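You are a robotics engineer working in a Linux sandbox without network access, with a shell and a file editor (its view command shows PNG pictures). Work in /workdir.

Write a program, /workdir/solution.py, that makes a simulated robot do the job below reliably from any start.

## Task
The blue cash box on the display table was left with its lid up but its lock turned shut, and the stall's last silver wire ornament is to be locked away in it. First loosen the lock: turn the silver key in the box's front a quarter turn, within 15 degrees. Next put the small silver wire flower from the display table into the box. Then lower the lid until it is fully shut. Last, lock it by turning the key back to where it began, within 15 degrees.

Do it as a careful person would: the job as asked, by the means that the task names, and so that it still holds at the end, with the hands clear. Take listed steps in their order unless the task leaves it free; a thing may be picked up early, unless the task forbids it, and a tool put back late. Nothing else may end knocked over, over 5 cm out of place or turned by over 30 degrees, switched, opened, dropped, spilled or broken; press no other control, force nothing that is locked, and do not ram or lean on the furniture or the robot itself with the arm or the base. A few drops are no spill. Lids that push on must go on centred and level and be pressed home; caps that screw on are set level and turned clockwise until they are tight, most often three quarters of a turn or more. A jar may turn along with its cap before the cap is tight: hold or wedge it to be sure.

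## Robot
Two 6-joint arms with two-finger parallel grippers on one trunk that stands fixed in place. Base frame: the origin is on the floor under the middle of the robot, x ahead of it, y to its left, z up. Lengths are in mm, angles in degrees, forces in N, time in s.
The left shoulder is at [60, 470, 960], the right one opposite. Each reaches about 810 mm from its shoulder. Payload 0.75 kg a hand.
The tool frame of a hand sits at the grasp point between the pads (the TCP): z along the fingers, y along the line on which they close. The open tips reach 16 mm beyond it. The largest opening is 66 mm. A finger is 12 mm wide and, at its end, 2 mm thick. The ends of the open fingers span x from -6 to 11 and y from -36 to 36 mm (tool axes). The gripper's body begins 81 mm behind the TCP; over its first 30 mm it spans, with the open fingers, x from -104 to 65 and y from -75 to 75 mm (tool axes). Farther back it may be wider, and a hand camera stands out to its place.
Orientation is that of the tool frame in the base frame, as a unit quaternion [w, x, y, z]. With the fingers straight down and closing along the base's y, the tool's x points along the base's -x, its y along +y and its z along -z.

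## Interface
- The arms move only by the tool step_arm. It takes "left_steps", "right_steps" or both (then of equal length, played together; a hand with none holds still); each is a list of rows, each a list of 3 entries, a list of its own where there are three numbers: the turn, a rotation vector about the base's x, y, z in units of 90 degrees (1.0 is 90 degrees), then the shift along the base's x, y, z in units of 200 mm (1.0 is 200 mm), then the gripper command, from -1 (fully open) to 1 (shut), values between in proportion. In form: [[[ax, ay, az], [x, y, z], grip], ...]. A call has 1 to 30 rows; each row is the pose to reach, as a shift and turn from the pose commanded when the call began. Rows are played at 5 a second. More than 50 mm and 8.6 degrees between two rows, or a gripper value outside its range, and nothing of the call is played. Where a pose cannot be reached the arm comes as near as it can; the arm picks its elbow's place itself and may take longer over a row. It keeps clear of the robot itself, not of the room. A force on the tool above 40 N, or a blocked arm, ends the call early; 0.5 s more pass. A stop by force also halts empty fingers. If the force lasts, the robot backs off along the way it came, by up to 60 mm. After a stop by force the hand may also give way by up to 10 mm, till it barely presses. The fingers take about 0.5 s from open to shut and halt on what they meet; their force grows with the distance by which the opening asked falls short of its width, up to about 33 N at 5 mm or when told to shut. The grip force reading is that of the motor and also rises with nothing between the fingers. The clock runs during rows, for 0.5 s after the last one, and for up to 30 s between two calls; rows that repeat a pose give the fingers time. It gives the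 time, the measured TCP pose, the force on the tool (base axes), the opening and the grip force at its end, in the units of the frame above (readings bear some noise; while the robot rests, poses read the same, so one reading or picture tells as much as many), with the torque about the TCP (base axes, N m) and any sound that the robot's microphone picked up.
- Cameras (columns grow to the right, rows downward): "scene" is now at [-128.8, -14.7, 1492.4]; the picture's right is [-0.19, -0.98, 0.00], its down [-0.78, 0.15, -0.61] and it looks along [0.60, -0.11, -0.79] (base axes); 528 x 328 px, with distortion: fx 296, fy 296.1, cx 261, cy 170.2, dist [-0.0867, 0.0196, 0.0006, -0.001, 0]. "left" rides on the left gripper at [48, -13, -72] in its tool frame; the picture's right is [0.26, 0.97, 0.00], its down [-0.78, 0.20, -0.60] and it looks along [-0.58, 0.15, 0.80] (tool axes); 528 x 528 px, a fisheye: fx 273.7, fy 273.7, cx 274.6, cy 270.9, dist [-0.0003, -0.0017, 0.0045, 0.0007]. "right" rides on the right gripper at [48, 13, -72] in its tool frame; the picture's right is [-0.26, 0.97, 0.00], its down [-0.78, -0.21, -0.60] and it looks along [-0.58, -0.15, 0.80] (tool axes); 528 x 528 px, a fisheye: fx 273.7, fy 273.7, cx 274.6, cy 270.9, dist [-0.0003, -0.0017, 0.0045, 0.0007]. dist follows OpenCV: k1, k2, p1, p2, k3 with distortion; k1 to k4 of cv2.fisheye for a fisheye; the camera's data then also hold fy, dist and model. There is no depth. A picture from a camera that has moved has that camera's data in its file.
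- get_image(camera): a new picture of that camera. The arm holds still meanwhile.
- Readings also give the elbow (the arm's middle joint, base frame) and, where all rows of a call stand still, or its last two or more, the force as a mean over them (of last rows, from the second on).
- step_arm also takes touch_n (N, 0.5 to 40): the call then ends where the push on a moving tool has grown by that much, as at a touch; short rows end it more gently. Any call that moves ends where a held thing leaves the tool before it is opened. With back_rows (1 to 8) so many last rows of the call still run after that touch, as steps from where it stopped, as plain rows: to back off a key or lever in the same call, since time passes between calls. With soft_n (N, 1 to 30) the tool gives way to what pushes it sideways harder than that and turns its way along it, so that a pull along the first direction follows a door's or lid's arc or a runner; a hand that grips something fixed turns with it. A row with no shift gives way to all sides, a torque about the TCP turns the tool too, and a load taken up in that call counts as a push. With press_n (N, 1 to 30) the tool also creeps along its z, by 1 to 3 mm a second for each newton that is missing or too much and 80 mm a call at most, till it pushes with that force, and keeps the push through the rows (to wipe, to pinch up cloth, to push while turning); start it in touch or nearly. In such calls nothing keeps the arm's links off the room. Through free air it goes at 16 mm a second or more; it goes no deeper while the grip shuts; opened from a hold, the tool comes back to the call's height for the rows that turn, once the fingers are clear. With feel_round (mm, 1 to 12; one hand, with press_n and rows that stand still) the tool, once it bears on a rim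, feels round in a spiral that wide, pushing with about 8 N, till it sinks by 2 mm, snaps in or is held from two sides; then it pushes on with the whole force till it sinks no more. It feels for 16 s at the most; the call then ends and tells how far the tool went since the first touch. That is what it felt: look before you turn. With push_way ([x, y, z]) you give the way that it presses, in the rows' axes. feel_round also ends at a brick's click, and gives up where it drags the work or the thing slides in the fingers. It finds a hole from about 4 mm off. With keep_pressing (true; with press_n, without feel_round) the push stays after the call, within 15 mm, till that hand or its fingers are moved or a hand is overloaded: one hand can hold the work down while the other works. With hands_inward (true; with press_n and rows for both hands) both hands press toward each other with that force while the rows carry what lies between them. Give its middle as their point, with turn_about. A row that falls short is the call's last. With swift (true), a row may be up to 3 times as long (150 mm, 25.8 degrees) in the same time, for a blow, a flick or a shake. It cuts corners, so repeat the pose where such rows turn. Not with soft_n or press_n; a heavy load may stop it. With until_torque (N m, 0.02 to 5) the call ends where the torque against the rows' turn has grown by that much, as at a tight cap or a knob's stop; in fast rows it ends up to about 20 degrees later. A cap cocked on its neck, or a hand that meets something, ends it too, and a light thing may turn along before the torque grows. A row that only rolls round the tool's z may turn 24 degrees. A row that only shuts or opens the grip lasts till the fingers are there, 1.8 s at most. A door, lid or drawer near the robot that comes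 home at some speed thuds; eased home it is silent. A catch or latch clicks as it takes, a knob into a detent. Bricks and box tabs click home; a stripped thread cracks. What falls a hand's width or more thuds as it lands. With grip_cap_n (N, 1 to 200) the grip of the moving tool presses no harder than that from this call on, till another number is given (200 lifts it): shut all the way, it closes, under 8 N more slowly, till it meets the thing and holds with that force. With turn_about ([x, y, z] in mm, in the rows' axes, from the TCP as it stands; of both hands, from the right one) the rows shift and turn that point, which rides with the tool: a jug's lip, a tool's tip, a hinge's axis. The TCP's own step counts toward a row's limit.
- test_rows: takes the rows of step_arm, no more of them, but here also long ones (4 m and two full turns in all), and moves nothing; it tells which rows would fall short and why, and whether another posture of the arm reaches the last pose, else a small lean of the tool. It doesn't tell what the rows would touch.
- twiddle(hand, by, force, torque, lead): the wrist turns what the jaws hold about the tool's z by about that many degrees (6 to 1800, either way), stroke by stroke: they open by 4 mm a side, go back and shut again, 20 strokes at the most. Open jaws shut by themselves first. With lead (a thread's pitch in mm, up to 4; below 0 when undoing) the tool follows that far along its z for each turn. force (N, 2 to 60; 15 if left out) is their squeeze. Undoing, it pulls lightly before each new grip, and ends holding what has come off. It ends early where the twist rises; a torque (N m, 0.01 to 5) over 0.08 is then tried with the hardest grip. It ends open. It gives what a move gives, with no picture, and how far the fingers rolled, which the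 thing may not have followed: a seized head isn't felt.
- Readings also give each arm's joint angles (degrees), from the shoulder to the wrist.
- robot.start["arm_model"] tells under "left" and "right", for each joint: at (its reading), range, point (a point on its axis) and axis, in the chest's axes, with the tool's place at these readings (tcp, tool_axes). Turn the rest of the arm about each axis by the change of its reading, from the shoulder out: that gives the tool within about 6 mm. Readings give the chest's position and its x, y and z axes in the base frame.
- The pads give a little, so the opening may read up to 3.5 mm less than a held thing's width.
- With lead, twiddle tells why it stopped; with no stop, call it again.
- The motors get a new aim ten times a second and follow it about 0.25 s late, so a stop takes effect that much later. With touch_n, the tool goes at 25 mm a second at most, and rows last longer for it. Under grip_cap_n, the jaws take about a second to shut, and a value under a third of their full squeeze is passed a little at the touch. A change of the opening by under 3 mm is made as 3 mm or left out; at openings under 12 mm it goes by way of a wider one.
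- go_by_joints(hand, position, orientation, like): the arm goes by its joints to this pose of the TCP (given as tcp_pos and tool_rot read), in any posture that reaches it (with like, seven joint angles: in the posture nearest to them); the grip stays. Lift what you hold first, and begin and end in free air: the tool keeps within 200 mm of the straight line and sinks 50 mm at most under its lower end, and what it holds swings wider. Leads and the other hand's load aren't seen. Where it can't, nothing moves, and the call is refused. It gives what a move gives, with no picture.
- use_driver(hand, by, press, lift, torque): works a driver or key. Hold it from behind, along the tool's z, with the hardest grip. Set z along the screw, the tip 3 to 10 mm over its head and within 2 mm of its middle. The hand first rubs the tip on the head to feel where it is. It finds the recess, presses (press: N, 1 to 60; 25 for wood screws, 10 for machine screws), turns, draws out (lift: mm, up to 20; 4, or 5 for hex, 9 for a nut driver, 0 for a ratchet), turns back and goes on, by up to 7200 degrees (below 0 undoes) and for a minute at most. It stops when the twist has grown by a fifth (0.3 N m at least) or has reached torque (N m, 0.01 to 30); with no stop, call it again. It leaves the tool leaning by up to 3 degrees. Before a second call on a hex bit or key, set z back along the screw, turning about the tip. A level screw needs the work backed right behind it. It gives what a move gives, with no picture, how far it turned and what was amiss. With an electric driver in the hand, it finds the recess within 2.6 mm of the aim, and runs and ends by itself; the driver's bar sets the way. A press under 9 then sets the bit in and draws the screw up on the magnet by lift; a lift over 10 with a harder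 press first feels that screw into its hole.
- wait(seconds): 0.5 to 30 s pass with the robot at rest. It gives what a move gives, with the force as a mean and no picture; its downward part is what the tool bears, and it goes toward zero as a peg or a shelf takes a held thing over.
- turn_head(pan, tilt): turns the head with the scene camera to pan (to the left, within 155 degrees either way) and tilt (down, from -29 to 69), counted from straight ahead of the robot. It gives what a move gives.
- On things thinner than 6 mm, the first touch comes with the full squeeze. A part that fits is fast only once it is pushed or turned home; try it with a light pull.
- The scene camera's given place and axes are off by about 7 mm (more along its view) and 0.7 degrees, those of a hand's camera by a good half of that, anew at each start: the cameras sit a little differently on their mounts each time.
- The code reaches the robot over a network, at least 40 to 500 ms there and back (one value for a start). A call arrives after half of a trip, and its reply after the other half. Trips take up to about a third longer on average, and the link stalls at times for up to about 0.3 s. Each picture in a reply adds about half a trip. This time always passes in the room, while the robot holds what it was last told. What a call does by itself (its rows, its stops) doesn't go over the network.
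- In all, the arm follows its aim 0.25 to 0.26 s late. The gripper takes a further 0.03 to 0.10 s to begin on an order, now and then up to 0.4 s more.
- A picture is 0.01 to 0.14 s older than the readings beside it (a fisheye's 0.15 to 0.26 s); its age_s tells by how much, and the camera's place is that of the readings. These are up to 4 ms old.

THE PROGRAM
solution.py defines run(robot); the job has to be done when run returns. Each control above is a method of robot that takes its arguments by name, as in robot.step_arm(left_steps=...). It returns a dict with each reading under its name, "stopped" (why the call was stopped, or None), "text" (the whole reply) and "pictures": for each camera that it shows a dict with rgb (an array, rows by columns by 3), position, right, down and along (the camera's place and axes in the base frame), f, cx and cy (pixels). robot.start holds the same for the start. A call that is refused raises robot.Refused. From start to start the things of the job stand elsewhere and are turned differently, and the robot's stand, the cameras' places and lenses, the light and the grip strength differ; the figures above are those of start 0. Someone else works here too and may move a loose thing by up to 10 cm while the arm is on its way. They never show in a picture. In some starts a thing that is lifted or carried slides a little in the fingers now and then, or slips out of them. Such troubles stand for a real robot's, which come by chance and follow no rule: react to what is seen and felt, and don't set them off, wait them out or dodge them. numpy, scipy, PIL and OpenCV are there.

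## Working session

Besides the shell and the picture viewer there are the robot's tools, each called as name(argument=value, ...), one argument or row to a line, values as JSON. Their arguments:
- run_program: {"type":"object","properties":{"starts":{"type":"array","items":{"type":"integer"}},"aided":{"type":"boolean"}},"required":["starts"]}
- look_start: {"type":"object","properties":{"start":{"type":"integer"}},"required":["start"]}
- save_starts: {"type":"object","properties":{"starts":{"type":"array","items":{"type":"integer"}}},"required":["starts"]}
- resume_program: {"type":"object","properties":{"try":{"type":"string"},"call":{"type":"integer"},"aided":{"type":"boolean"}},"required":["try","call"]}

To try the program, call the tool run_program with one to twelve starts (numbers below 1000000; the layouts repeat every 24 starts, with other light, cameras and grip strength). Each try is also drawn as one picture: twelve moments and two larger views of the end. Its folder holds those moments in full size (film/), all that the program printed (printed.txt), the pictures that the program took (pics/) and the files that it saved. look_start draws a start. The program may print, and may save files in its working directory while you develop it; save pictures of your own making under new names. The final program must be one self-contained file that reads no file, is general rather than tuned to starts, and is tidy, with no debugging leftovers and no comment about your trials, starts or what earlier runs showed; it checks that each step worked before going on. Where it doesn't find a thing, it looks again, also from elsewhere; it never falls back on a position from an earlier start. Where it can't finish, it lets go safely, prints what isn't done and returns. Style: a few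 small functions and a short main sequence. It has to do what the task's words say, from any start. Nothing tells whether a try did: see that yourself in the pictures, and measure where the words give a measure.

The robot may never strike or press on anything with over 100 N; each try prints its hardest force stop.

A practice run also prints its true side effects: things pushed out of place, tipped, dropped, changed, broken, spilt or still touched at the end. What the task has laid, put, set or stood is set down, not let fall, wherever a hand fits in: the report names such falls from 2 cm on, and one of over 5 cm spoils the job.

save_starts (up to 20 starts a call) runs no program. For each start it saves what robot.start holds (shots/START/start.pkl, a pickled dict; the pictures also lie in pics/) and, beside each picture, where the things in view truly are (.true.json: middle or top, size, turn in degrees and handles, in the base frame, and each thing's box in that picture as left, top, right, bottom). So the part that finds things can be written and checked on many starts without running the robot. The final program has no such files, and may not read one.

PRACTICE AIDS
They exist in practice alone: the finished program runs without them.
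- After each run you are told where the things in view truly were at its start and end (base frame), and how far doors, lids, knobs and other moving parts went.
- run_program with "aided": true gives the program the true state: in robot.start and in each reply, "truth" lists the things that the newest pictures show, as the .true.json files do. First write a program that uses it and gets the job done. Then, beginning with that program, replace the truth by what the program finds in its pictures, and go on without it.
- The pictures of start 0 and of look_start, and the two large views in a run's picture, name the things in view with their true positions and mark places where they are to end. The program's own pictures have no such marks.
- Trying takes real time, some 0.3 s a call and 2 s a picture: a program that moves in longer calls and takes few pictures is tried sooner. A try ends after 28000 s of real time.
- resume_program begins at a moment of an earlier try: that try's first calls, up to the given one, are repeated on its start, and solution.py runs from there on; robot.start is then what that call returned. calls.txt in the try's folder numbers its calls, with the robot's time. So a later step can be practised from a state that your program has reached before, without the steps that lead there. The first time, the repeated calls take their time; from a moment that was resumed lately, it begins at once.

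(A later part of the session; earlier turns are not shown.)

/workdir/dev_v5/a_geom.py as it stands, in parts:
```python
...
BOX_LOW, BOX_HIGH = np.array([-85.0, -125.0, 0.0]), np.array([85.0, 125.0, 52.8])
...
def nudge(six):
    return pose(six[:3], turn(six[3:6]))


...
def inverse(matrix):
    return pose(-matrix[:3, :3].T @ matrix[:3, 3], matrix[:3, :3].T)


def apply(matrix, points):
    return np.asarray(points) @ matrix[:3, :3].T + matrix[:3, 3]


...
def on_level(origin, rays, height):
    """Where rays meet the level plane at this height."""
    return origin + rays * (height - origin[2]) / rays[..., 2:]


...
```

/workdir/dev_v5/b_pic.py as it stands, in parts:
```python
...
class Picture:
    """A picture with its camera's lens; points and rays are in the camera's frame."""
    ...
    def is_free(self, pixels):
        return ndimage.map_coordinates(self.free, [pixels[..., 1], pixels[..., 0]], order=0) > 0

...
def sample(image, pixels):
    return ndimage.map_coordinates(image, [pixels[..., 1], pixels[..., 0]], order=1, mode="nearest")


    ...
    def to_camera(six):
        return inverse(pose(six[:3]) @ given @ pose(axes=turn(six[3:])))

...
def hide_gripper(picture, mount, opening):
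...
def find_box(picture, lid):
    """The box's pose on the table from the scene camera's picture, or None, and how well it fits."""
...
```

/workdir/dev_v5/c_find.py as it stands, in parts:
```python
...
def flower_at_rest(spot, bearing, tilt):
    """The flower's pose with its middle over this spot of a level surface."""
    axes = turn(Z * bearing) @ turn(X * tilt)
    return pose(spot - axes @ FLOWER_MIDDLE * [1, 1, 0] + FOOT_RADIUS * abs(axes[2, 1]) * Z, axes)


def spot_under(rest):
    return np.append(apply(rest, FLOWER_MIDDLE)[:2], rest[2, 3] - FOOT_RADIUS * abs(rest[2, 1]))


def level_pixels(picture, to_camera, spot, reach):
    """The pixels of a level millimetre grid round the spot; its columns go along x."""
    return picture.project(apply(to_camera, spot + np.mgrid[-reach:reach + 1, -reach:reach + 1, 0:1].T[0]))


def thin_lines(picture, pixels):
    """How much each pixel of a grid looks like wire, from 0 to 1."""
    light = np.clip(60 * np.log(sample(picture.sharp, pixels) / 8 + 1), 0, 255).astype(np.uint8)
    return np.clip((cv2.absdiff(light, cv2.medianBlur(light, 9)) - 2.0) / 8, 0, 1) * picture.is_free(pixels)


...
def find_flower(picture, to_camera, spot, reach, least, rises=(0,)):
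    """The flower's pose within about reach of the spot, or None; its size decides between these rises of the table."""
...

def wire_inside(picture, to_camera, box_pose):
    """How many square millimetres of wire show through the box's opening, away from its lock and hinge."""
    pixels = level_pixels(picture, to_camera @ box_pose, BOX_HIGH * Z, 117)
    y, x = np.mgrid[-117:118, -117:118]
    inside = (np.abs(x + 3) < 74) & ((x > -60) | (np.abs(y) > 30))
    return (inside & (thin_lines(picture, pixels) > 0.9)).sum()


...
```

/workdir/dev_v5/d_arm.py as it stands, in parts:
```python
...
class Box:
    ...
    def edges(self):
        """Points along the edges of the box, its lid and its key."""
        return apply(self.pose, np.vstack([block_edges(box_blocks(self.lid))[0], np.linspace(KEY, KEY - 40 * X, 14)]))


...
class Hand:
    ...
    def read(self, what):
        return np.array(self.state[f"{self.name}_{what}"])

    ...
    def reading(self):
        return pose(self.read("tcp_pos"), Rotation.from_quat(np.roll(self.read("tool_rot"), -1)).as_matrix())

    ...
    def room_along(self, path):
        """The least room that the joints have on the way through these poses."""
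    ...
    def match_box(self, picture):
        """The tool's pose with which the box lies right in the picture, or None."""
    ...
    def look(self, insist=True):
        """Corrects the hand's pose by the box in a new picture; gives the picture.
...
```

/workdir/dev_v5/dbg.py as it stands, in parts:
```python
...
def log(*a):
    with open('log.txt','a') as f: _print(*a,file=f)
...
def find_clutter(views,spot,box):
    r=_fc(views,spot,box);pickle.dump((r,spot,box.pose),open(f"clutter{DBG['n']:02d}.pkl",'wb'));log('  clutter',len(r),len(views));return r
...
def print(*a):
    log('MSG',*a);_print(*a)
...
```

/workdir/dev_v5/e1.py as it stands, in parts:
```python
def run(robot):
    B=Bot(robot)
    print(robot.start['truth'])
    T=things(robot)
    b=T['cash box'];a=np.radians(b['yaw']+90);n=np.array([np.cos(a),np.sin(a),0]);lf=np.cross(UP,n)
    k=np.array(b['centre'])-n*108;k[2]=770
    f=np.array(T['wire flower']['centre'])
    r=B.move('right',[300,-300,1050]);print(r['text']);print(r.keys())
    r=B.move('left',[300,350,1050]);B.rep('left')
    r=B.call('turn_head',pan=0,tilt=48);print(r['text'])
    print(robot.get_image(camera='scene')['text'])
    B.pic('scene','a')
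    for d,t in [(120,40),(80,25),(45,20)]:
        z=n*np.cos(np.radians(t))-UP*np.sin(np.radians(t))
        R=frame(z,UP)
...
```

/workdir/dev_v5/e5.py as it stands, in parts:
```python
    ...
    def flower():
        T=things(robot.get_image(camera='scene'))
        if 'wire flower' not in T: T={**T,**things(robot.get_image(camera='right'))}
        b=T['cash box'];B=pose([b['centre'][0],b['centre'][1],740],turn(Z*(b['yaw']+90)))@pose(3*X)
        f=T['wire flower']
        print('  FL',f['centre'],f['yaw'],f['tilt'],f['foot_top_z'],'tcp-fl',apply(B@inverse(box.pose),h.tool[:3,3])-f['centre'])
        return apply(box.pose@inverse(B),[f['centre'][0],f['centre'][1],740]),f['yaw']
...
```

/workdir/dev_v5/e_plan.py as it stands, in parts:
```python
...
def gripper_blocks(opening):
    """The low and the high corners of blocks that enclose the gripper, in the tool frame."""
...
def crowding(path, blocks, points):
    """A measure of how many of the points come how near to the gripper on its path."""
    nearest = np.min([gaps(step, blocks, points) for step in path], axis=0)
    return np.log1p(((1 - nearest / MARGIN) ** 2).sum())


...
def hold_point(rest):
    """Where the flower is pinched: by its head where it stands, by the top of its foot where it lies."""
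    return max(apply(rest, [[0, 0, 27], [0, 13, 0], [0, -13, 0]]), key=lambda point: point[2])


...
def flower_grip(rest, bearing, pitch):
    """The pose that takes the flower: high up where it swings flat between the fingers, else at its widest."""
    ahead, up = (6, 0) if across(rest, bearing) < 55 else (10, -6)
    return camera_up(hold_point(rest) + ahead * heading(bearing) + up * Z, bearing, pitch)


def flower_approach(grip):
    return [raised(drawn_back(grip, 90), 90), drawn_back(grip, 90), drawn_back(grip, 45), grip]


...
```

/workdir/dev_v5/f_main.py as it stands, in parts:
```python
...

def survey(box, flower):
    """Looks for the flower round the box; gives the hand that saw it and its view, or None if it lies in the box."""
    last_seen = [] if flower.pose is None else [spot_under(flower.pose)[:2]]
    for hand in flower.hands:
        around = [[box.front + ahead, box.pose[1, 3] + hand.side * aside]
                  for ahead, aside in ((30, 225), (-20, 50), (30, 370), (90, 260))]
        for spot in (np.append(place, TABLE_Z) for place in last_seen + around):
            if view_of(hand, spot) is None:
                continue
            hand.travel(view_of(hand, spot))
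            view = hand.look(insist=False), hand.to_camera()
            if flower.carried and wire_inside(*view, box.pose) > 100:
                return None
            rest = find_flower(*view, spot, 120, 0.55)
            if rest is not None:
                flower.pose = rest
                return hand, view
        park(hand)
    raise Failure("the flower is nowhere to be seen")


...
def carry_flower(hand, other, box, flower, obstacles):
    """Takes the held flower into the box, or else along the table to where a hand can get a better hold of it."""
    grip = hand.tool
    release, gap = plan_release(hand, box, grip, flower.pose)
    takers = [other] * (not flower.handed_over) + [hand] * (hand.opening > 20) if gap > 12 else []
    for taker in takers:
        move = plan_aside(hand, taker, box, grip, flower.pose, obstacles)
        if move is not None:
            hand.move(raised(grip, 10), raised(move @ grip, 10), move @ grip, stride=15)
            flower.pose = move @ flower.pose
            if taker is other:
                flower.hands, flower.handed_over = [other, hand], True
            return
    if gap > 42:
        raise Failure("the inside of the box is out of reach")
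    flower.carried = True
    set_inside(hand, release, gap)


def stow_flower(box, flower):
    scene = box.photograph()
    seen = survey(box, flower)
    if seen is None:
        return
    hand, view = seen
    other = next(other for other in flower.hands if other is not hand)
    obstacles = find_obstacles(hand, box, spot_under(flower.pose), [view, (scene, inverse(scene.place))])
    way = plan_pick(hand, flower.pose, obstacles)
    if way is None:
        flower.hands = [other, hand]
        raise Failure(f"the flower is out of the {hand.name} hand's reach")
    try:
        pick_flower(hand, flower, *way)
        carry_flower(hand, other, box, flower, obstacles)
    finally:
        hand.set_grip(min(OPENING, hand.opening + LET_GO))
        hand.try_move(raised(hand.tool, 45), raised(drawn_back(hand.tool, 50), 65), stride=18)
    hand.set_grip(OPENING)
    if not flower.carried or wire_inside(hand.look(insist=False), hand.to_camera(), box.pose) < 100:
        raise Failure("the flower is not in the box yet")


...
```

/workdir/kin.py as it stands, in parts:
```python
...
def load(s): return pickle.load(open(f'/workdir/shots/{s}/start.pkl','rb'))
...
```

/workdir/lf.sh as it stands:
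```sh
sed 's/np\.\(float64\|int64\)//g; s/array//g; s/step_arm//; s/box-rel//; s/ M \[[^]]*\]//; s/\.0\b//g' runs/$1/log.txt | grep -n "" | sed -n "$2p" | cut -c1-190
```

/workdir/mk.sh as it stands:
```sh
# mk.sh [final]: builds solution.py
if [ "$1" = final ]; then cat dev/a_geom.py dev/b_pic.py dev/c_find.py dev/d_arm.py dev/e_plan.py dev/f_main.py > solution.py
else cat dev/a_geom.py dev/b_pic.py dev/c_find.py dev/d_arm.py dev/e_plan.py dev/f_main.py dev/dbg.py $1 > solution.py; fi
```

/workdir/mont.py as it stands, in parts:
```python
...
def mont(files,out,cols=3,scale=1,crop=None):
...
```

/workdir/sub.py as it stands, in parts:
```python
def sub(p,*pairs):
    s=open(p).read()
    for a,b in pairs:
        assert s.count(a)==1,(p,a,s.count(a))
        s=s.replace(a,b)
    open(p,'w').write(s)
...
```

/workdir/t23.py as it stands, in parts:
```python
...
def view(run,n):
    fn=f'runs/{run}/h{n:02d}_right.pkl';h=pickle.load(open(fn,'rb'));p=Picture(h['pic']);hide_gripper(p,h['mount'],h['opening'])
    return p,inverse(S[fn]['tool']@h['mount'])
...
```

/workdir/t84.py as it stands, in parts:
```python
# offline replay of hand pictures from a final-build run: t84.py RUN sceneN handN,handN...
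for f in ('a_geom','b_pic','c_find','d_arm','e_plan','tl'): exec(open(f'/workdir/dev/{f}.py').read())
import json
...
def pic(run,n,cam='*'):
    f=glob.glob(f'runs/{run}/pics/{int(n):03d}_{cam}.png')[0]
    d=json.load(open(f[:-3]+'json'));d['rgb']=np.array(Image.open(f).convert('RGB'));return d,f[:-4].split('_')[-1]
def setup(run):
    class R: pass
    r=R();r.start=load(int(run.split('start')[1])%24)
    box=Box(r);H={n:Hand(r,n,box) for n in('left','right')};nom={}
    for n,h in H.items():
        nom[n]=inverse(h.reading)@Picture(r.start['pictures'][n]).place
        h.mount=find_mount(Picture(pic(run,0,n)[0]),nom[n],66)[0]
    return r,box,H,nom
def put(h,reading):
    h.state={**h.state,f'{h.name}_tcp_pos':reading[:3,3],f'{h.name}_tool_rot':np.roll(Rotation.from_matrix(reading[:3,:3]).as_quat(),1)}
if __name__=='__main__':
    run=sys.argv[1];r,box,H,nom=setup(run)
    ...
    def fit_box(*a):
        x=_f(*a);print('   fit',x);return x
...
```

View /workdir/view/a.png

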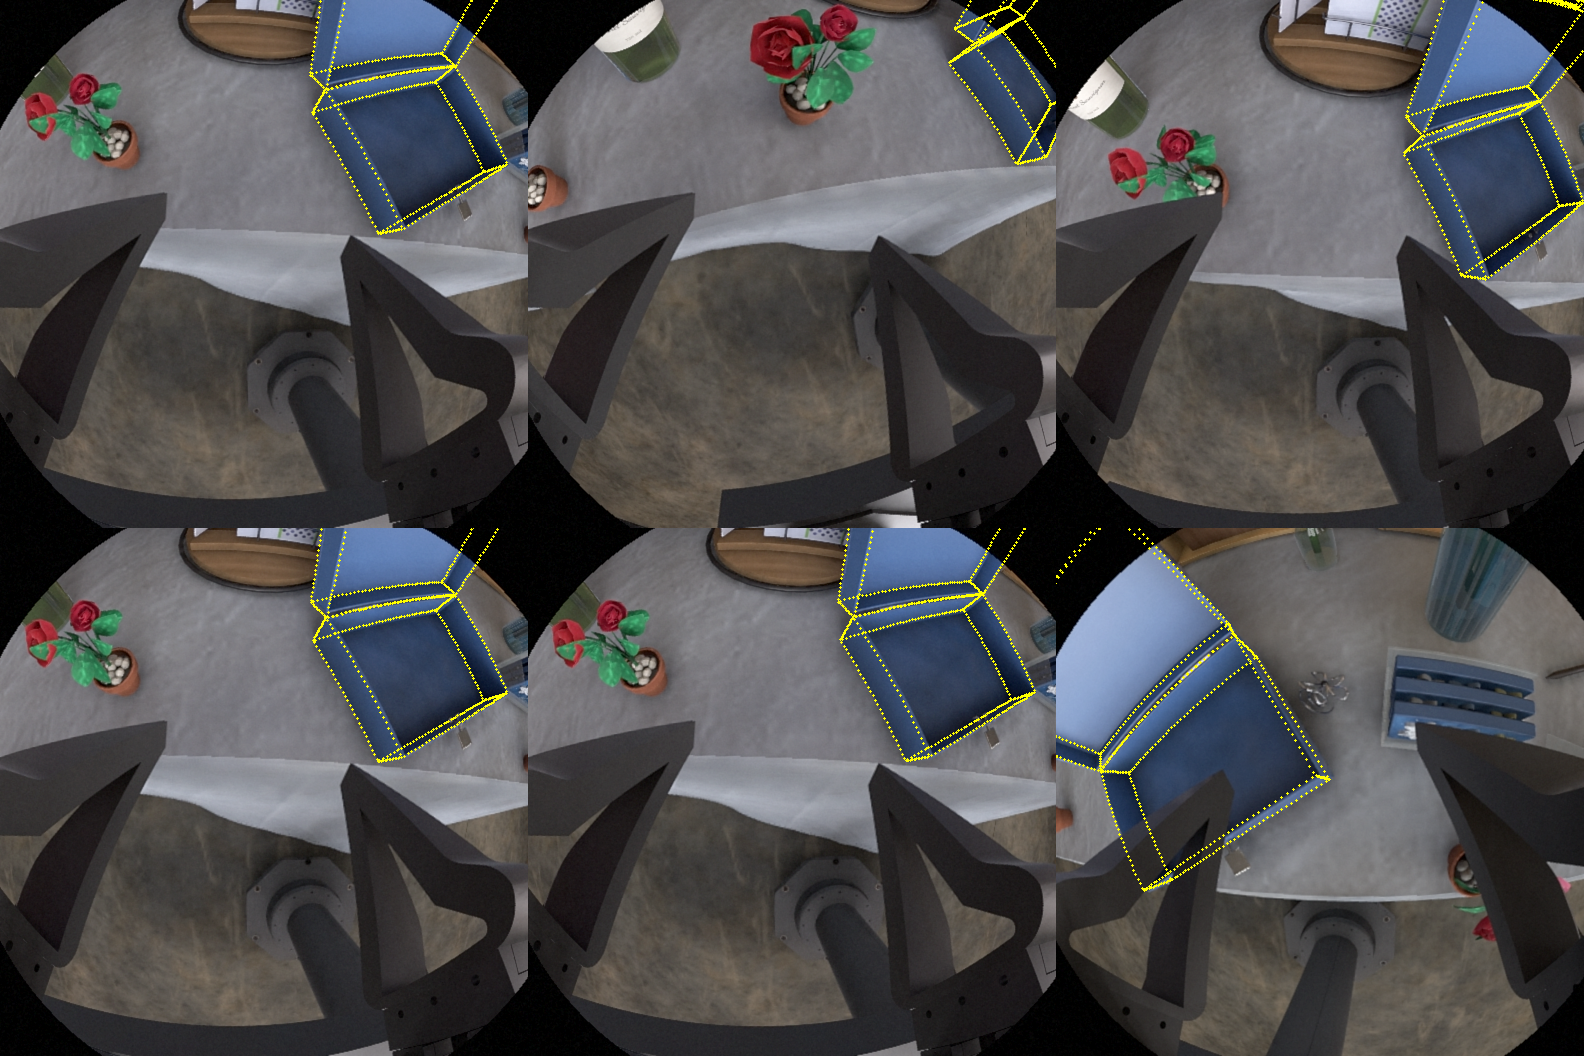

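```bash
cd /workdir && grep -h "> wire_inside" runs/02*/log.txt runs/01[5-9]*/log.txt | awk '{print $3}' | sort -n | tr '\n' ' '; echo; cat t77.py; ls runs/028_start335 | tr '\n' ' '; du -sh runs; df -h /workdir | tail -1
```

```text
0 0 1 1 2 5 13 20 20 30 38 281 312 315 316 320 325 326 333 333 336 337 344 346 347 348 357 361 364 372 373 374 382 384 385 393 395 395 399 402 403 408 410 412 415 416 417 424 425 428 429 430 433 435 437 443 443 446 447 449 449 449 450 458 462 462 467 469 469 469 470 471 476 478 480 488 488 488 495 496 497 498 499 501 501 502 504 507 513 515 527 541 553 558 559 561 567 592 593 596 660 670 692 712 765 
import glob,re,sys,ast,numpy as np
for f in sorted(glob.glob(f'runs/{sys.argv[1]}*/log.txt')):
    last=None;rel=[];wi=[]
    for l in open(f):
        if 'TRUTH' in l:
            T=ast.literal_eval(l.split('TRUTH')[1].strip())
            if 'flower' in T and 'sh box' in T: last=T
        if 'plan_release' in l: rel.append(l.strip().split(',')[-1].split(')')[0].split('(')[-1])
        if 'wire_inside' in l: wi.append(l.split()[2])
    s=''
    if last:
        c,y=np.array(last['sh box'][0]),np.radians(last['sh box'][1]+90);d=np.array(last['flower'][0])-c
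        s=f"flower box-rel ({d[0]*np.cos(y)+d[1]*np.sin(y):.0f},{-d[0]*np.sin(y)+d[1]*np.cos(y):.0f}) z {last['flower'][0][2]} tilt {last['flower'][2:]}"
    print(f[5:-8],s,'gaps',rel,'wire',wi)
calls.txt clutter07.pkl clutter11.pkl clutter17.pkl film film.png h01_left.pkl h02_left.pkl h03_left.pkl h04_left.pkl h05_left.pkl h06_right.pkl h07_right.pkl h08_right.pkl h09_right.pkl h10_right.pkl h11_right.pkl h12_right.pkl h13_right.pkl h14_right.pkl h15_right.pkl h16_right.pkl h17_right.pkl h18_right.pkl h19_right.pkl h20_right.pkl h21_right.pkl h22_right.pkl h23_right.pkl h24_right.pkl h25_left.pkl h26_left.pkl h27_left.pkl h28_left.pkl h29_left.pkl h30_left.pkl h31_left.pkl h32_left.pkl h33_left.pkl h34_left.pkl log.txt pics printed.txt solution.py 5.3G	runs
/dev/vda        252G  6.8G   75G   9% /
```

```bash
cd /workdir && cat > t85.py <<'E'
# dataset of open-box pictures with fitted poses
for f in ('a_geom','b_pic','c_find','d_arm','e_plan','tl'): exec(open(f'/workdir/dev/{f}.py').read())
part=int(sys.argv[1]);out=[]
runs=sorted(glob.glob('runs/02[0-8]_*'))[part::2]
for r in runs:
    fl=None
    for f in sorted(glob.glob(r+'/h*.pkl')):
        h=pickle.load(open(f,'rb'))
        T={t['name']:t for t in h['truth'] or []}
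        if 'wire flower' in T: fl=np.array(T['wire flower']['centre'])
        if h['lid']!=105 or h['key']!=90 or h['mount'] is None or h['opening']<60 or fl is None: continue
        rel=apply(inverse(h['box']),fl);ins=abs(rel[0])<90 and abs(rel[1])<130
        tool=h['tool']
        if not ins and tool[2,3]<880: continue
        p=Picture(h['pic']);hide_gripper(p,h['mount'],h['opening'])
        tc=lambda six:inverse(tool@nudge(six)@h['mount'])@h['box']
        x,c,s=fit_box(p,tc,105,np.repeat((14.,5.),3),(50,30,18,10,6,3,2))
        if s<.55 or c*s<26: continue
        out.append((f,ins,rel,tc(x),c,s))
pickle.dump(out,open(f'inside{part}.pkl','wb'));print(len(out))
E
(python t85.py 0 & python t85.py 1; wait)
```

```text
259
290
```

```bash
cd /workdir && cat > t86.py <<'E'
exec(open('t84.py').read().split("if __name__")[0])
import os
if not os.path.exists('inside_maps.pkl'):
    D=pickle.load(open('inside0.pkl','rb'))+pickle.load(open('inside1.pkl','rb'));M=[]
    def maps(p,tc):
        px=level_pixels(p,tc,BOX_HIGH*Z,117)
        return dict(lines=thin_lines(p,px).astype(np.float16),tint=sample(p.tint,px).astype(np.float16),sharp=sample(p.sharp,px).astype(np.float16),free=p.is_free(px),cam=inverse(tc)[:3,3])
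    for f,ins,rel,tc,c,s in D:
        h=pickle.load(open(f,'rb'));p=Picture(h['pic']);hide_gripper(p,h['mount'],h['opening'])
        M.append(dict(f=f,ins=ins,rel=rel,**maps(p,tc)))
    run='029_start1014';r,box,H,nom=setup(run);box.pose,_=find_box(Picture(pic(run,137)[0]),105)
    for n in (88,94,98,114,140,129,77,80):
        d,name=pic(run,n);h=H[name];p=Picture(d);put(h,p.place@inverse(nom[name]));hide_gripper(p,h.mount,66)
        t=h.match_box(p)
        if t is not None: M.append(dict(f=f'{run}/{n}',ins=False,rel=np.zeros(3),**maps(p,inverse(t@h.mount)@box.pose)))
    pickle.dump(M,open('inside_maps.pkl','wb'))
M=pickle.load(open('inside_maps.pkl','rb'))
y,x=np.mgrid[-117:118,-117:118]
inside=(np.abs(x+3)<74)&((x>-60)|(np.abs(y)>30))
def f0(m): return (inside&(m['lines']>.9)).sum()
def f1(m): return ndimage.uniform_filter((inside&(m['lines']>.9)).astype(float),45).max()*45**2
def f2(m):
    s=m['sharp'].astype(np.float32);l=np.clip(60*np.log(s/8+1),0,255).astype(np.uint8)
    b=(l.astype(int)-cv2.medianBlur(l,9)>9)&m['free']&inside
    return ndimage.uniform_filter(b.astype(float),45).max()*45**2
def f3(m):
    w=(inside&(m['lines']>.9)&(m['tint']<0.2))
    return ndimage.uniform_filter(w.astype(float),45).max()*45**2
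for fn in (f0,f1,f2,f3):
    v=np.array([fn(m) for m in M]);ins=np.array([m['ins'] for m in M])
    print(fn.__name__,'pos',ins.sum(),np.sort(v[ins])[:12].round(),'neg',(~ins).sum(),np.sort(v[~ins])[::-1][:12].round())
v=np.array([f0(m) for m in M])
bad=sorted([i for i in range(len(M)) if not M[i]['ins']],key=lambda i:-v[i])[:10]+sorted([i for i in range(len(M)) if M[i]['ins']],key=lambda i:v[i])[:10]
out=[]
for i in bad:
    m=M[i];print(m['f'],m['ins'],m['rel'],m['cam'],f0(m),round(f1(m)),round(f2(m)),round(f3(m)))
    a=np.repeat(np.clip(m['sharp'].astype(float)*2,0,255)[...,None],3,2);a[inside&(m['lines']>.9)]=(255,0,0);out.append(a.astype(np.uint8))
mont(out,'view/a.png',5,1)
E
python t86.py
```

```text
f0 pos 344 [0 0 0 0 0 0 0 0 0 0 0 0] neg 213 [113  94  90  84  80  80  43  30  30  23  21  20]
f1 pos 344 [0. 0. 0. 0. 0. 0. 0. 0. 0. 0. 0. 0.] neg 213 [84. 82. 65. 58. 57. 52. 52. 34. 32. 28. 18. 18.]
f2 pos 344 [0. 0. 0. 0. 0. 0. 0. 0. 0. 0. 0. 0.] neg 213 [47. 38. 30. 22. 18.  4.  2.  2.  2.  1.  0.  0.]
f3 pos 344 [0. 0. 0. 0. 0. 0. 0. 0. 0. 0. 0. 0.] neg 213 [52. 41. 31. 23. 19.  4.  0.  0.  0.  0.  0.  0.]
029_start1014/140 False [0. 0. 0.] [-37.2 288.2 295.3] 113 84 47 52
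runs/027_start292/h07_right.pkl False [ -69.7 -249.2   22. ] [ -91.7 -346.4  265.3] 94 52 18 19
029_start1014/114 False [0. 0. 0.] [-36.5 288.3 295.6] 90 65 30 31
029_start1014/88 False [0. 0. 0.] [-37.  287.7 295.2] 84 58 22 23
runs/024_start253/h13_left.pkl False [-113.7 -201.5   22. ] [-58.5 -87.5 279.8] 80 82 0 0
029_start1014/98 False [0. 0. 0.] [ 29.8 294.  301.1] 80 57 38 41
runs/022_start128/h22_left.pkl False [-164.5  -60.6   22. ] [-110.    14.4  282.8] 43 52 2 0
runs/022_start128/h16_left.pkl False [-165.8  -63.3   22. ] [-113.     2.2  281.1] 30 28 0 0
runs/020_start122/h40_right.pkl False [-161.1 -131.2   22. ] [-128.1  -88.2  285.2] 30 32 2 4
runs/024_start259/h13_left.pkl False [-138.1 -186.5   22. ] [-82.  -93.9 292.3] 23 34 4 0
runs/020_start114/h28_left.pkl True [-37.3 -79.   24. ] [ 49.1 190.3 239. ] 0 0 0 0
runs/020_start114/h31_left.pkl True [-37.4 -79.1  24. ] [ 45.4 189.5 238.8] 0 0 0 0
runs/020_start114/h32_left.pkl True [-37.4 -79.1  24. ] [ 93.9 156.6 194. ] 0 0 0 0
runs/020_start123/h26_left.pkl True [ -6.1 -84.   24. ] [ 62.4 159.4 266.4] 0 0 0 0
runs/020_start123/h29_left.pkl True [ -6.4 -83.9  24. ] [ 63.8 158.  267.8] 0 0 0 0
runs/020_start123/h30_left.pkl True [ -6.4 -83.9  24. ] [ 92.7 145.8 223.4] 0 0 0 0
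runs/022_start110/h33_left.pkl True [-47.6 -90.4  13. ] [ 88.4 153.5 215.3] 0 0 0 0
runs/022_start128/h32_left.pkl True [-9.4 61.1 24. ] [ 42.4 189.2 233. ] 0 0 0 0
runs/022_start128/h33_left.pkl True [-9.4 61.1 24. ] [ 84.5 158.9 192.8] 0 0 0 0
runs/023_start242/h18_left.pkl True [-32.9 -80.4  24. ] [ 98.  149.2 217.1] 0 0 0 0
```

View /workdir/view/a.png

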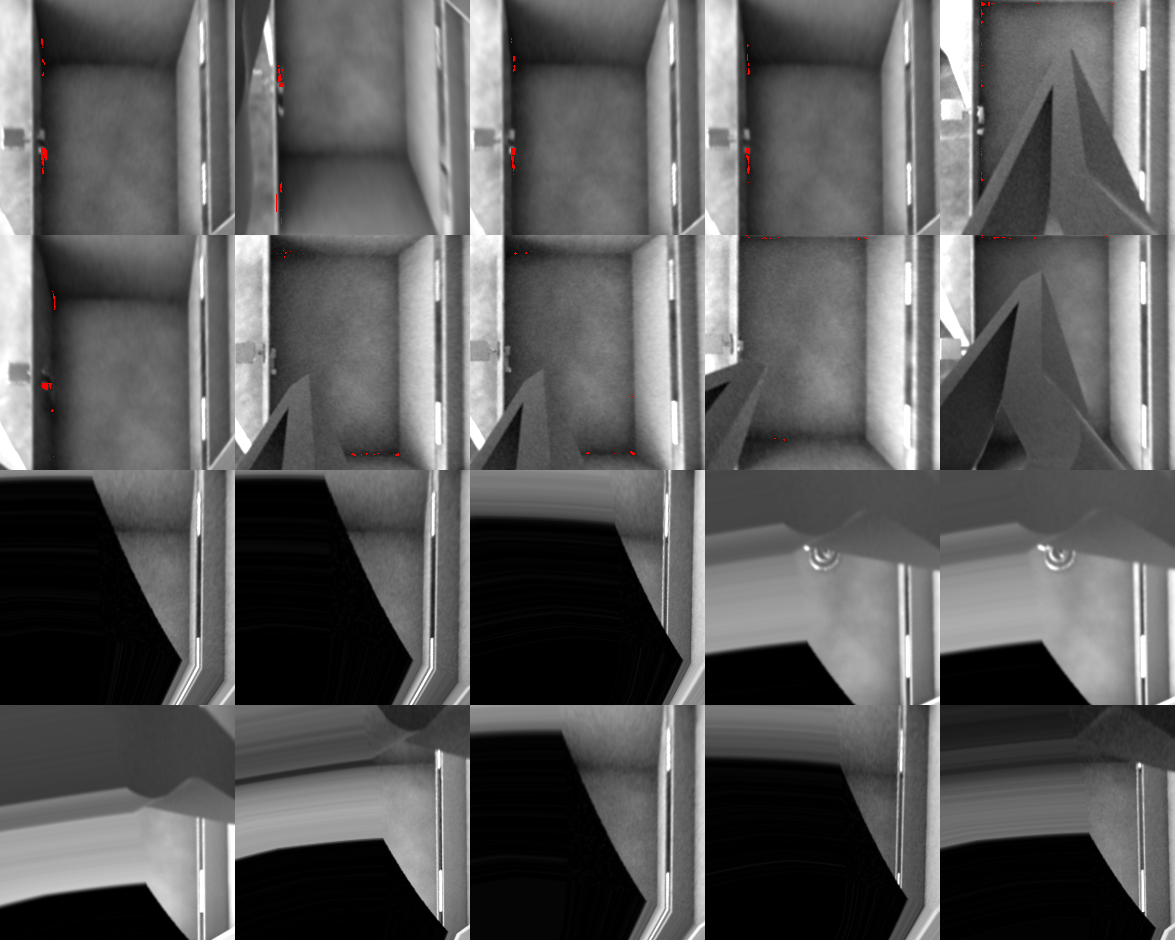

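```bash
cd /workdir && cat > t87.py <<'E'
exec(open('t84.py').read().split("if __name__")[0])
M=pickle.load(open('inside_maps.pkl','rb'))
y,x=np.mgrid[-117:118,-117:118]
inside=(np.abs(x+3)<74)&((x>-60)|(np.abs(y)>30))
ins2=(np.abs(x+1)<72)&(np.abs(y)<116)&((x>-60)|(np.abs(y)>30))
ins3=(np.abs(x)<71)&(np.abs(y)<116)&((x>-60)|(np.abs(y)>30))
W=lambda b:ndimage.uniform_filter(b.astype(float),45).max()*45**2
def f0(m): return (inside&(m['lines']>.9)).sum()
def f1(m): return W(inside&(m['lines']>.9))
def f4(m): return W(ins2&(m['lines']>.9))
def f5(m): return W(ins3&(m['lines']>.9))
def f6(m): return (ins3&(m['lines']>.9)).sum()
def vis(m):
    c=m['cam'];q=on_level(c,m['rel']-c,52.8);i,j=np.clip(np.rint(q[:2]+117).astype(int),0,234)
    return m['free'][max(j-15,0):j+15,max(i-15,0):i+15].mean()>.8
K=[m for m in M if not m['ins'] or vis(m)]
for fn in (f0,f1,f4,f5,f6):
    v=np.array([fn(m) for m in K]);ins=np.array([m['ins'] for m in K])
    print(fn.__name__,'pos',ins.sum(),np.sort(v[ins])[:24].round(),'neg',(~ins).sum(),np.sort(v[~ins])[::-1][:12].round())
v=np.array([f5(m) for m in K])
out=[]
for i in sorted([i for i in range(len(K)) if K[i]['ins']],key=lambda i:v[i])[:20]:
    m=K[i];print(m['f'],m['ins'],m['rel'],m['cam'],f0(m),round(f5(m)))
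    a=np.repeat(np.clip(m['sharp'].astype(float)*2,0,255)[...,None],3,2);a[ins3&(m['lines']>.9)]=(255,0,0);out.append(a.astype(np.uint8))
mont(out,'view/a.png',5,1)
E
python t87.py
```

```text
f0 pos 150 [272 283 307 308 311 313 317 325 334 334 337 342 343 346 350 355 362 363 365 366 368 374 374 377] neg 213 [113  94  90  84  80  80  43  30  30  23  21  20]
f1 pos 150 [262. 265. 268. 269. 271. 280. 287. 290. 303. 305. 307. 308. 308. 315. 319. 320. 324. 327. 334. 335. 342. 343. 346. 348.] neg 213 [84. 82. 65. 58. 57. 52. 52. 34. 32. 28. 18. 18.]
f4 pos 150 [217. 236. 257. 265. 268. 271. 284. 287. 290. 305. 307. 308. 308. 315. 319. 320. 324. 327. 334. 335. 342. 343. 346. 347.] neg 213 [52. 40. 30. 30. 28. 26. 24. 22. 18. 18. 18. 15.]
f5 pos 150 [187. 223. 250. 265. 268. 269. 271. 287. 290. 305. 307. 308. 308. 315. 316. 320. 324. 325. 334. 335. 337. 342. 343. 345.] neg 213 [52. 30. 28. 28. 26. 26. 18. 18. 18. 15. 12. 12.]
f6 pos 150 [190 232 268 279 306 308 311 317 325 330 332 334 343 346 350 351 355 360 361 362 362 363 364 369] neg 213 [49 41 27 25 19 18 16 16 15 14 12 11]
runs/023_start250/h22_right.pkl True [-68.9 -86.4  24. ] [-135.3 -105.8  236.3] 283 187
runs/022_start123/h21_left.pkl True [ -37.  -101.4   12. ] [-168.6   94.2  154.2] 272 223
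runs/023_start245/h24_left.pkl True [-17.4  68.   24. ] [-179.    88.   156.9] 313 250
runs/027_start293/h21_left.pkl True [-6.  48.5 24. ] [-182.1   97.4  156.8] 389 265
runs/026_start267/h14_right.pkl True [-17.1 -50.9  24. ] [-70.2 -89.2 222.3] 342 268
runs/024_start262/h23_left.pkl True [-23.4  65.8  24. ] [-173.2   92.   161.3] 334 269
runs/020_start122/h69_left.pkl True [ 7.  53.7 24. ] [-166.8  124.   159.9] 350 271
runs/020_start122/h66_left.pkl True [ 6.8 53.7 24. ] [-165.4  126.1  161.2] 365 287
runs/028_start331/h16_left.pkl True [-25.  -78.2  24. ] [ 40.  177.6 319.3] 307 290
runs/027_start292/h14_right.pkl True [-15.  -64.2  24. ] [-76.4 -91.5 235.3] 385 305
runs/025_start284/h14_right.pkl True [-38.6 -73.4  24. ] [-112.6 -105.1  214.9] 308 307
runs/020_start123/h24_left.pkl True [ -6.1 -84.   24. ] [-167.8   97.4  150.7] 368 308
runs/023_start249/h17_right.pkl True [-47.1 -88.5  24. ] [-105.  -105.4  222.8] 311 308
runs/027_start298/h14_right.pkl True [-24.5 -78.2  24. ] [ -84.1 -105.5  221.3] 317 315
runs/024_start253/h21_left.pkl True [-14.9  49.8  24. ] [-171.9   82.1  159.7] 436 316
runs/027_start292/h15_left.pkl True [-15.2 -64.4  24. ] [-179.9   73.7  159.9] 383 320
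runs/023_start241/h17_right.pkl True [-44.5 -79.1  24. ] [ -82.2 -110.6  226.7] 325 324
runs/026_start284/h14_right.pkl True [-48.6 -74.7  24. ] [-113.1 -102.7  216.9] 337 325
runs/024_start256/h18_right.pkl True [-40.7 -82.8  24. ] [ -83.9 -128.7  245.7] 334 334
runs/020_start123/h27_left.pkl True [ -6.4 -83.9  24. ] [-168.5   97.4  153.1] 433 335
```

View /workdir/view/a.png

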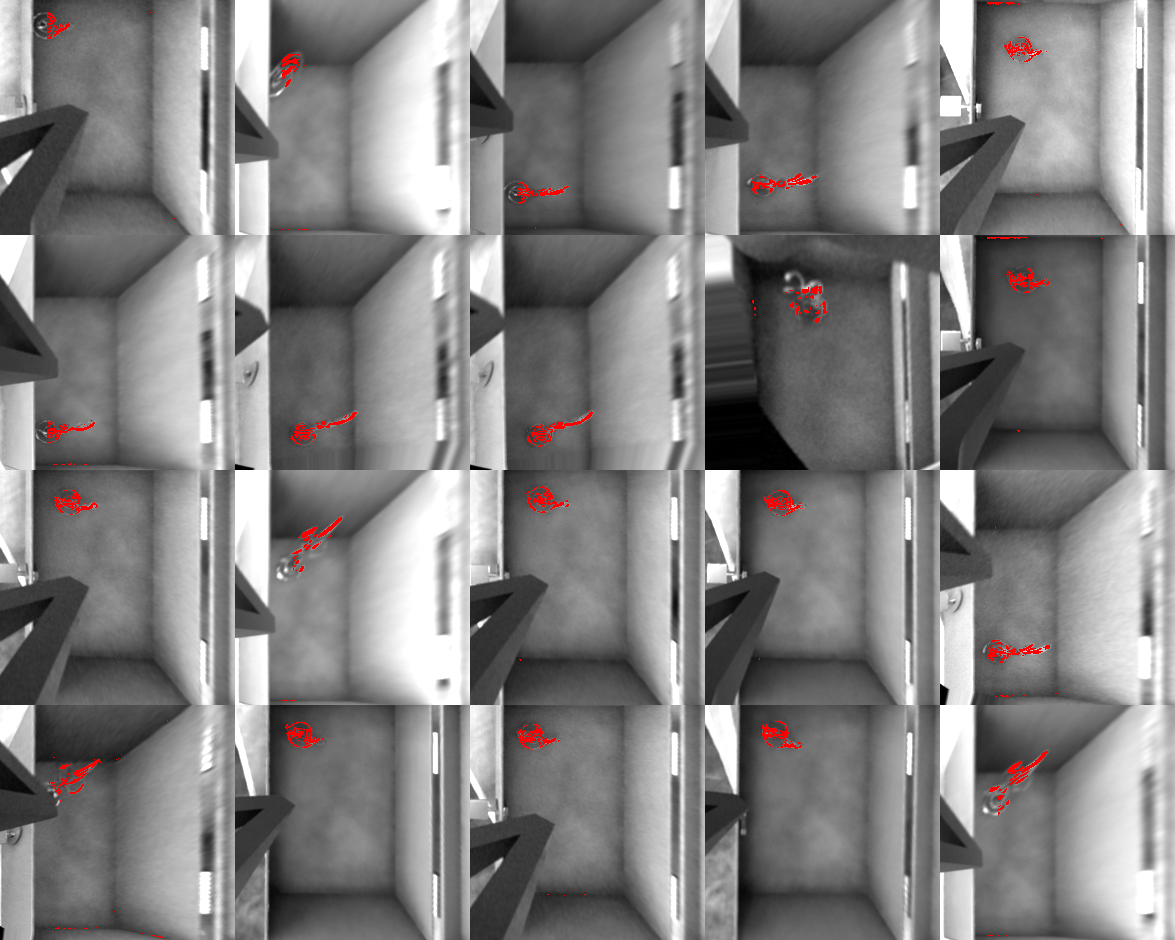

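```bash
cd /workdir && cat > t88.py <<'E'
exec(open('t84.py').read().split("if __name__")[0])
run='029_start1014';r,box,H,nom=setup(run);box.pose,_=find_box(Picture(pic(run,75)[0]),105)
h=H['right'];views=[]
for n in (77,80):
    d,name=pic(run,n);p=Picture(d);put(h,p.place@inverse(nom[name]));hide_gripper(p,h.mount,66)
    if n==77:
        t=h.match_box(p);h.shift, h.lean = (t - h.reading)[:3, 3], t[:3, :3] @ h.reading[:3, :3].T
        rest=find_flower(p,h.to_camera(),np.array([594,-158,740.]),120,.55);print(spot_under(rest),rest[:3,:3],hold_point(rest),h.shift)
    views.append((p,h.to_camera()))
sc=Picture(pic(run,75)[0]);views.append((sc,inverse(sc.place)))
obs=np.vstack([find_clutter(views,spot_under(rest),box),box.edges()])
pickle.dump((rest,obs,box.pose,h.shift,h.lean),open('far.pkl','wb'))
for hand in (h,H['left']):
  for pitch in (20,26,32,37,42):
    print(hand.name,pitch,[(int(b),round(hand.room_along(flower_approach(flower_grip(rest,b,pitch))),1),round(crowding(flower_approach(flower_grip(rest,b,pitch)),gripper_blocks(45),obs),1)) for b in hand.side*np.arange(-52,30,6) if hand.room_along(flower_approach(flower_grip(rest,b,pitch)))>-3])
# reach map
for hand in (h,):
  for pitch in (26,34,42):
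    print(pitch,[(y,max([x for x in range(600,850,10) if max(hand.room_along(flower_approach(flower_grip(flower_at_rest(np.array([x,y,740.]),0,0),b,pitch))) for b in (0,16,28,40))>.5],default=0)) for y in (-200,-150,-100,-50,0,50)])
E
python t88.py
```

```text
[ 728. -117.  740.] [[-0.5 -0.4  0.8]
 [-0.9  0.2 -0.5]
 [ 0.  -0.9 -0.4]] [ 713.9 -108.9  770.3] [ 5.1 -9.1  2.8]
right 20 [(46, np.float64(-1.8), np.float64(6.7)), (40, np.float64(-0.1), np.float64(6.4)), (34, np.float64(0.7), np.float64(5.8)), (28, np.float64(-0.0), np.float64(5.0)), (22, np.float64(0.3), np.float64(4.1)), (16, np.float64(-1.0), np.float64(3.5))]
right 26 [(46, np.float64(-1.0), np.float64(6.8)), (40, np.float64(0.7), np.float64(6.5)), (34, np.float64(-2.3), np.float64(6.0)), (22, np.float64(-0.4), np.float64(4.4)), (16, np.float64(-0.2), np.float64(3.7)), (10, np.float64(-2.4), np.float64(3.2))]
right 32 [(46, np.float64(-1.5), np.float64(6.7)), (40, np.float64(0.3), np.float64(6.5)), (34, np.float64(-2.5), np.float64(6.1)), (22, np.float64(-0.3), np.float64(4.9)), (16, np.float64(-0.5), np.float64(4.1))]
right 37 [(40, np.float64(-1.2), np.float64(6.3)), (28, np.float64(-2.1), np.float64(5.6)), (22, np.float64(-0.6), np.float64(5.1)), (16, np.float64(-2.2), np.float64(4.4))]
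right 42 []
left 20 []
left 26 []
left 32 []
left 37 []
left 42 []
26 [(-200, 740), (-150, 730), (-100, 700), (-50, 660), (0, 630), (50, 0)]
34 [(-200, 740), (-150, 730), (-100, 700), (-50, 660), (0, 630), (50, 0)]
42 [(-200, 740), (-150, 720), (-100, 690), (-50, 660), (0, 610), (50, 0)]
```

```bash
cd /workdir && cat > t89.py <<'E'
import glob,re
rows=[]
for f in sorted(glob.glob('runs/0[12]*/log.txt')):
    L=open(f).read().split('\n');cur=None
    for i,l in enumerate(L):
        m=re.match(r'\s+\[([\d.]+)\] (\w) (\w+) (\{.*?\})? ?box-rel \[(.*?)\].* w ([\d.]+) ([\d.-]+) F',l)
        if not m: continue
        t,h,c,o,p,w,F=m.groups()
        if o and "'grip_cap_n': 12" in o:
            cur=dict(run=f[5:-8],t=float(t),w=float(w),ws=[],left=None,h=h,end=float(t));
            if rows and rows[-1]['run']==cur['run'] and cur['t']-rows[-1]['t']<3: rows.pop()
            rows.append(cur);continue
        if cur:
            if o and 'grip_cap_n' in o: cur=None;continue
            cur['ws'].append(float(w));cur['end']=float(t)
            if 'held thing left' in l: cur['left']=(round(float(t)-cur['t'],1),p)
import numpy as np
for lo,hi in((0,1),(1,12),(12,20),(20,35),(35,70)):
    R=[r for r in rows if lo<=r['w']<hi];print(lo,hi,len(R),'slips',sum(r['left'] is not None for r in R),'time',round(sum(r['end']-r['t'] for r in R)))
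for r in rows:
    if r['left']: print(r['run'],r['h'],r['w'],r['ws'],r['left'])
print()
for r in rows:
    if r['w']>=20 and not r['left']: print(r['run'],r['h'],r['w'],r['ws'])
E
python t89.py
```

```text
0 1 4 slips 0 time 40
1 12 125 slips 0 time 1493
12 20 0 slips 0 time 0
20 35 2 slips 0 time 45
35 70 6 slips 1 time 88
020_start122 r 46.7 [38.8] (11.6, '-166.6 -126.9   38. ')

018_start53 r 47.8 [47.8]
018_start54 r 21.1 [7.9]
022_start110 r 31.2 [8.4, 0.0, 0.0, 0.0, 0.0, 0.0, 0.0]
022_start128 r 42.5 [42.5]
023_start245 r 45.6 [45.6]
027_start293 r 41.6 [41.3]
028_start335 r 47.3 [47.3]
```

```bash
cd /workdir && cat dev/hk1.py dev/hk3.py dev/hk4.py; cat sub.py; python - <<'E'
from sub import sub
sub('dev/c_find.py',
('''def wire_inside(picture, to_camera, box_pose):
    """How many square millimetres of wire show through the box's opening, away from its lock and hinge."""
''','''def wire_inside(picture, to_camera, box_pose):
    """How many square millimetres of wire show through the box's opening, away from its rim and its lock."""
'''),
('''    inside = (np.abs(x + 3) < 74) & ((x > -60) | (np.abs(y) > 30))
''','''    inside = (np.abs(x) < 71) & (np.abs(y) < 116) & ((x > -60) | (np.abs(y) > 30))
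'''))
sub('dev/f_main.py',
('''def survey(box, flower):
''','''def shows_flower_inside(picture, hand, box):
    """Tells whether the hand's newest picture shows the box, and the flower in it."""
    return hand.blind_way == 0 and wire_inside(picture, hand.to_camera(), box.pose) > 125


def survey(box, flower):
'''),
('''            if flower.carried and wire_inside(*view, box.pose) > 100:
''','''            if flower.carried and shows_flower_inside(view[0], hand, box):
'''),
('''    if not flower.carried or wire_inside(hand.look(insist=False), hand.to_camera(), box.pose) < 100:
''','''    if not (flower.carried and shows_flower_inside(hand.look(insist=False), hand, box)):
'''),
('''    takers = [other] * (not flower.handed_over) + [hand] * (hand.opening > 20) if gap > 12 else []
    for taker in takers:
''','''    too_far, unsafe = gap > 12 and not flower.handed_over, hand.opening > 20  # held by its edges, it may tip out
    for taker in [other] * too_far + [hand] * unsafe:
'''))
E
sed -n '/^def carry_flower/,/^def slip_out/p' dev/f_main.py
```

```text
# hooks: half-turned key, tipped flower, interrupted lid
H={}
_rtc=roll_to_click
def roll_to_click(hand,start,goal):
    if not H.get(('k',goal)):
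        H['k',goal]=1;a=[45,70,30][int(abs(hand.robot.start['left_tcp_pos'][0])*10)%3]
        log('MSG hook key',a);hand.try_move(hand.tool@pose(axes=turn(Z*np.sign(start-goal)*(a+10))));return False
    return _rtc(hand,start,goal)
_cf=carry_flower
def carry_flower(hand,other,box,flower,obstacles):
    if not H.get('f'):
        H['f']=1;g=hand.tool;a=[75,-75][int(abs(hand.robot.start['left_tcp_pos'][1])*10)%2]
        log('MSG hook flower',a)
        ax=unit(g[:3,2]*[1,1,0])
        hand.move(raised(g,35));hand.try_move(raised(g,35)@pose(axes=turn(Z*a)));hand.set_grip(40);hand.try_move(raised(g,60));return
    return _cf(hand,other,box,flower,obstacles)
_fo=Hand.follow
def _hfollow(self,path,stride):
    if len(path)==5 and not H.get('l'):
        H['l']=1;n=[2,3,4][int(abs(self.robot.start['left_tcp_pos'][2])*10)%3];log('MSG hook lid',n)
        _fo(self,path[:n],stride);raise Failure('hook')
    _fo(self,path,stride)
Hand.follow=_hfollow
# hook: lay the flower on its side
H={}
_cf=carry_flower
def carry_flower(hand,other,box,flower,obstacles):
    if not H.get('f') and hand.opening<20:
        H['f']=1;g=hand.tool;a=150
        log('MSG hook flower',a)
        hand.move(raised(g,60));hand.try_move(raised(g,60)@pose(axes=turn(Z*a)));hand.try_move(raised(g,12)@pose(axes=turn(Z*a)));hand.set_grip(40);hand.try_move(raised(hand.tool,70));hand.try_move(raised(g,70));return
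    return _cf(hand,other,box,flower,obstacles)
_best=best_of
def best_of(ways,merit,trouble):
    if 'lid' in trouble: ways=[w for w in ways if w[1]==-50]
    return _best(ways,merit,trouble)
def sub(p,*pairs):
    s=open(p).read()
    for a,b in pairs:
        assert s.count(a)==1,(p,a,s.count(a))
        s=s.replace(a,b)
    open(p,'w').write(s)
def between(p,a,b,new):
    s=open(p).read();i=s.index(a);j=s.index(b,i) if b else len(s)
    open(p,'w').write(s[:i]+new+s[j:])
def carry_flower(hand, other, box, flower, obstacles):
    """Takes the held flower into the box, or else along the table to where a hand can get a better hold of it."""
    grip = hand.tool
    release, gap = plan_release(hand, box, grip, flower.pose)
    too_far, unsafe = gap > 12 and not flower.handed_over, hand.opening > 20  # held by its edges, it may tip out
    for taker in [other] * too_far + [hand] * unsafe:
        move = plan_aside(hand, taker, box, grip, flower.pose, obstacles)
        if move is not None:
            hand.move(raised(grip, 10), raised(move @ grip, 10), move @ grip, stride=15)
            flower.pose = move @ flower.pose
            if taker is other:
                flower.hands, flower.handed_over = [other, hand], True
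            return
    if gap > 42:
        raise Failure("the inside of the box is out of reach")
    flower.carried = True
    set_inside(hand, release, gap)


def stow_flower(box, flower):
    scene = box.photograph()
    seen = survey(box, flower)
    if seen is None:
        return
    hand, view = seen
    other = next(other for other in flower.hands if other is not hand)
    obstacles = find_obstacles(hand, box, spot_under(flower.pose), [view, (scene, inverse(scene.place))])
    way = plan_pick(hand, flower.pose, obstacles)
    if way is None:
        flower.hands = [other, hand]
        raise Failure(f"the flower is out of the {hand.name} hand's reach")
    try:
        pick_flower(hand, flower, *way)
        carry_flower(hand, other, box, flower, obstacles)
    finally:
        hand.set_grip(min(OPENING, hand.opening + LET_GO))
        hand.try_move(raised(hand.tool, 45), raised(drawn_back(hand.tool, 50), 65), stride=18)
    hand.set_grip(OPENING)
    if not (flower.carried and shows_flower_inside(hand.look(insist=False), hand, box)):
        raise Failure("the flower is not in the box yet")


def slip_out(hand, box, axes):
```

```bash
cd /workdir && python - <<'E'
import pickle
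s=pickle.load(open('shots/6/start.pkl','rb'))
open('dev/hk5.py','w').write('''# hook: resume after unlocking
_S=%r
_run=run
def run(robot):
    for k,v in _S.items(): robot.start.setdefault(k,v)
    robot.start.setdefault('pictures',{})
    for n in('left','right'):
        if n not in robot.start['pictures']: robot.start['pictures'][n]=robot.get_image(camera=n)['pictures'][n]
    log(list(robot.start))
    _run(robot)
_tk=turn_key
def turn_key(hands,box,goal):
    if goal==90: box.key=90;return
    _tk(hands,box,goal)
''' % {k:s[k] for k in('arm_model','chest position','chest axes')})
E
sh mk.sh dev/hk5.py; python -c "import solution"; cat lg.sh
```

```text
# lg.sh RUN: brief log;  lf.sh full
grep -v "step_arm\|go_by\|  fit\|seam" runs/$1/log.txt | sed 's/np\.\(float64\|int64\)//g; s/array//g; s/\.0\b//g' | cut -c1-170
```

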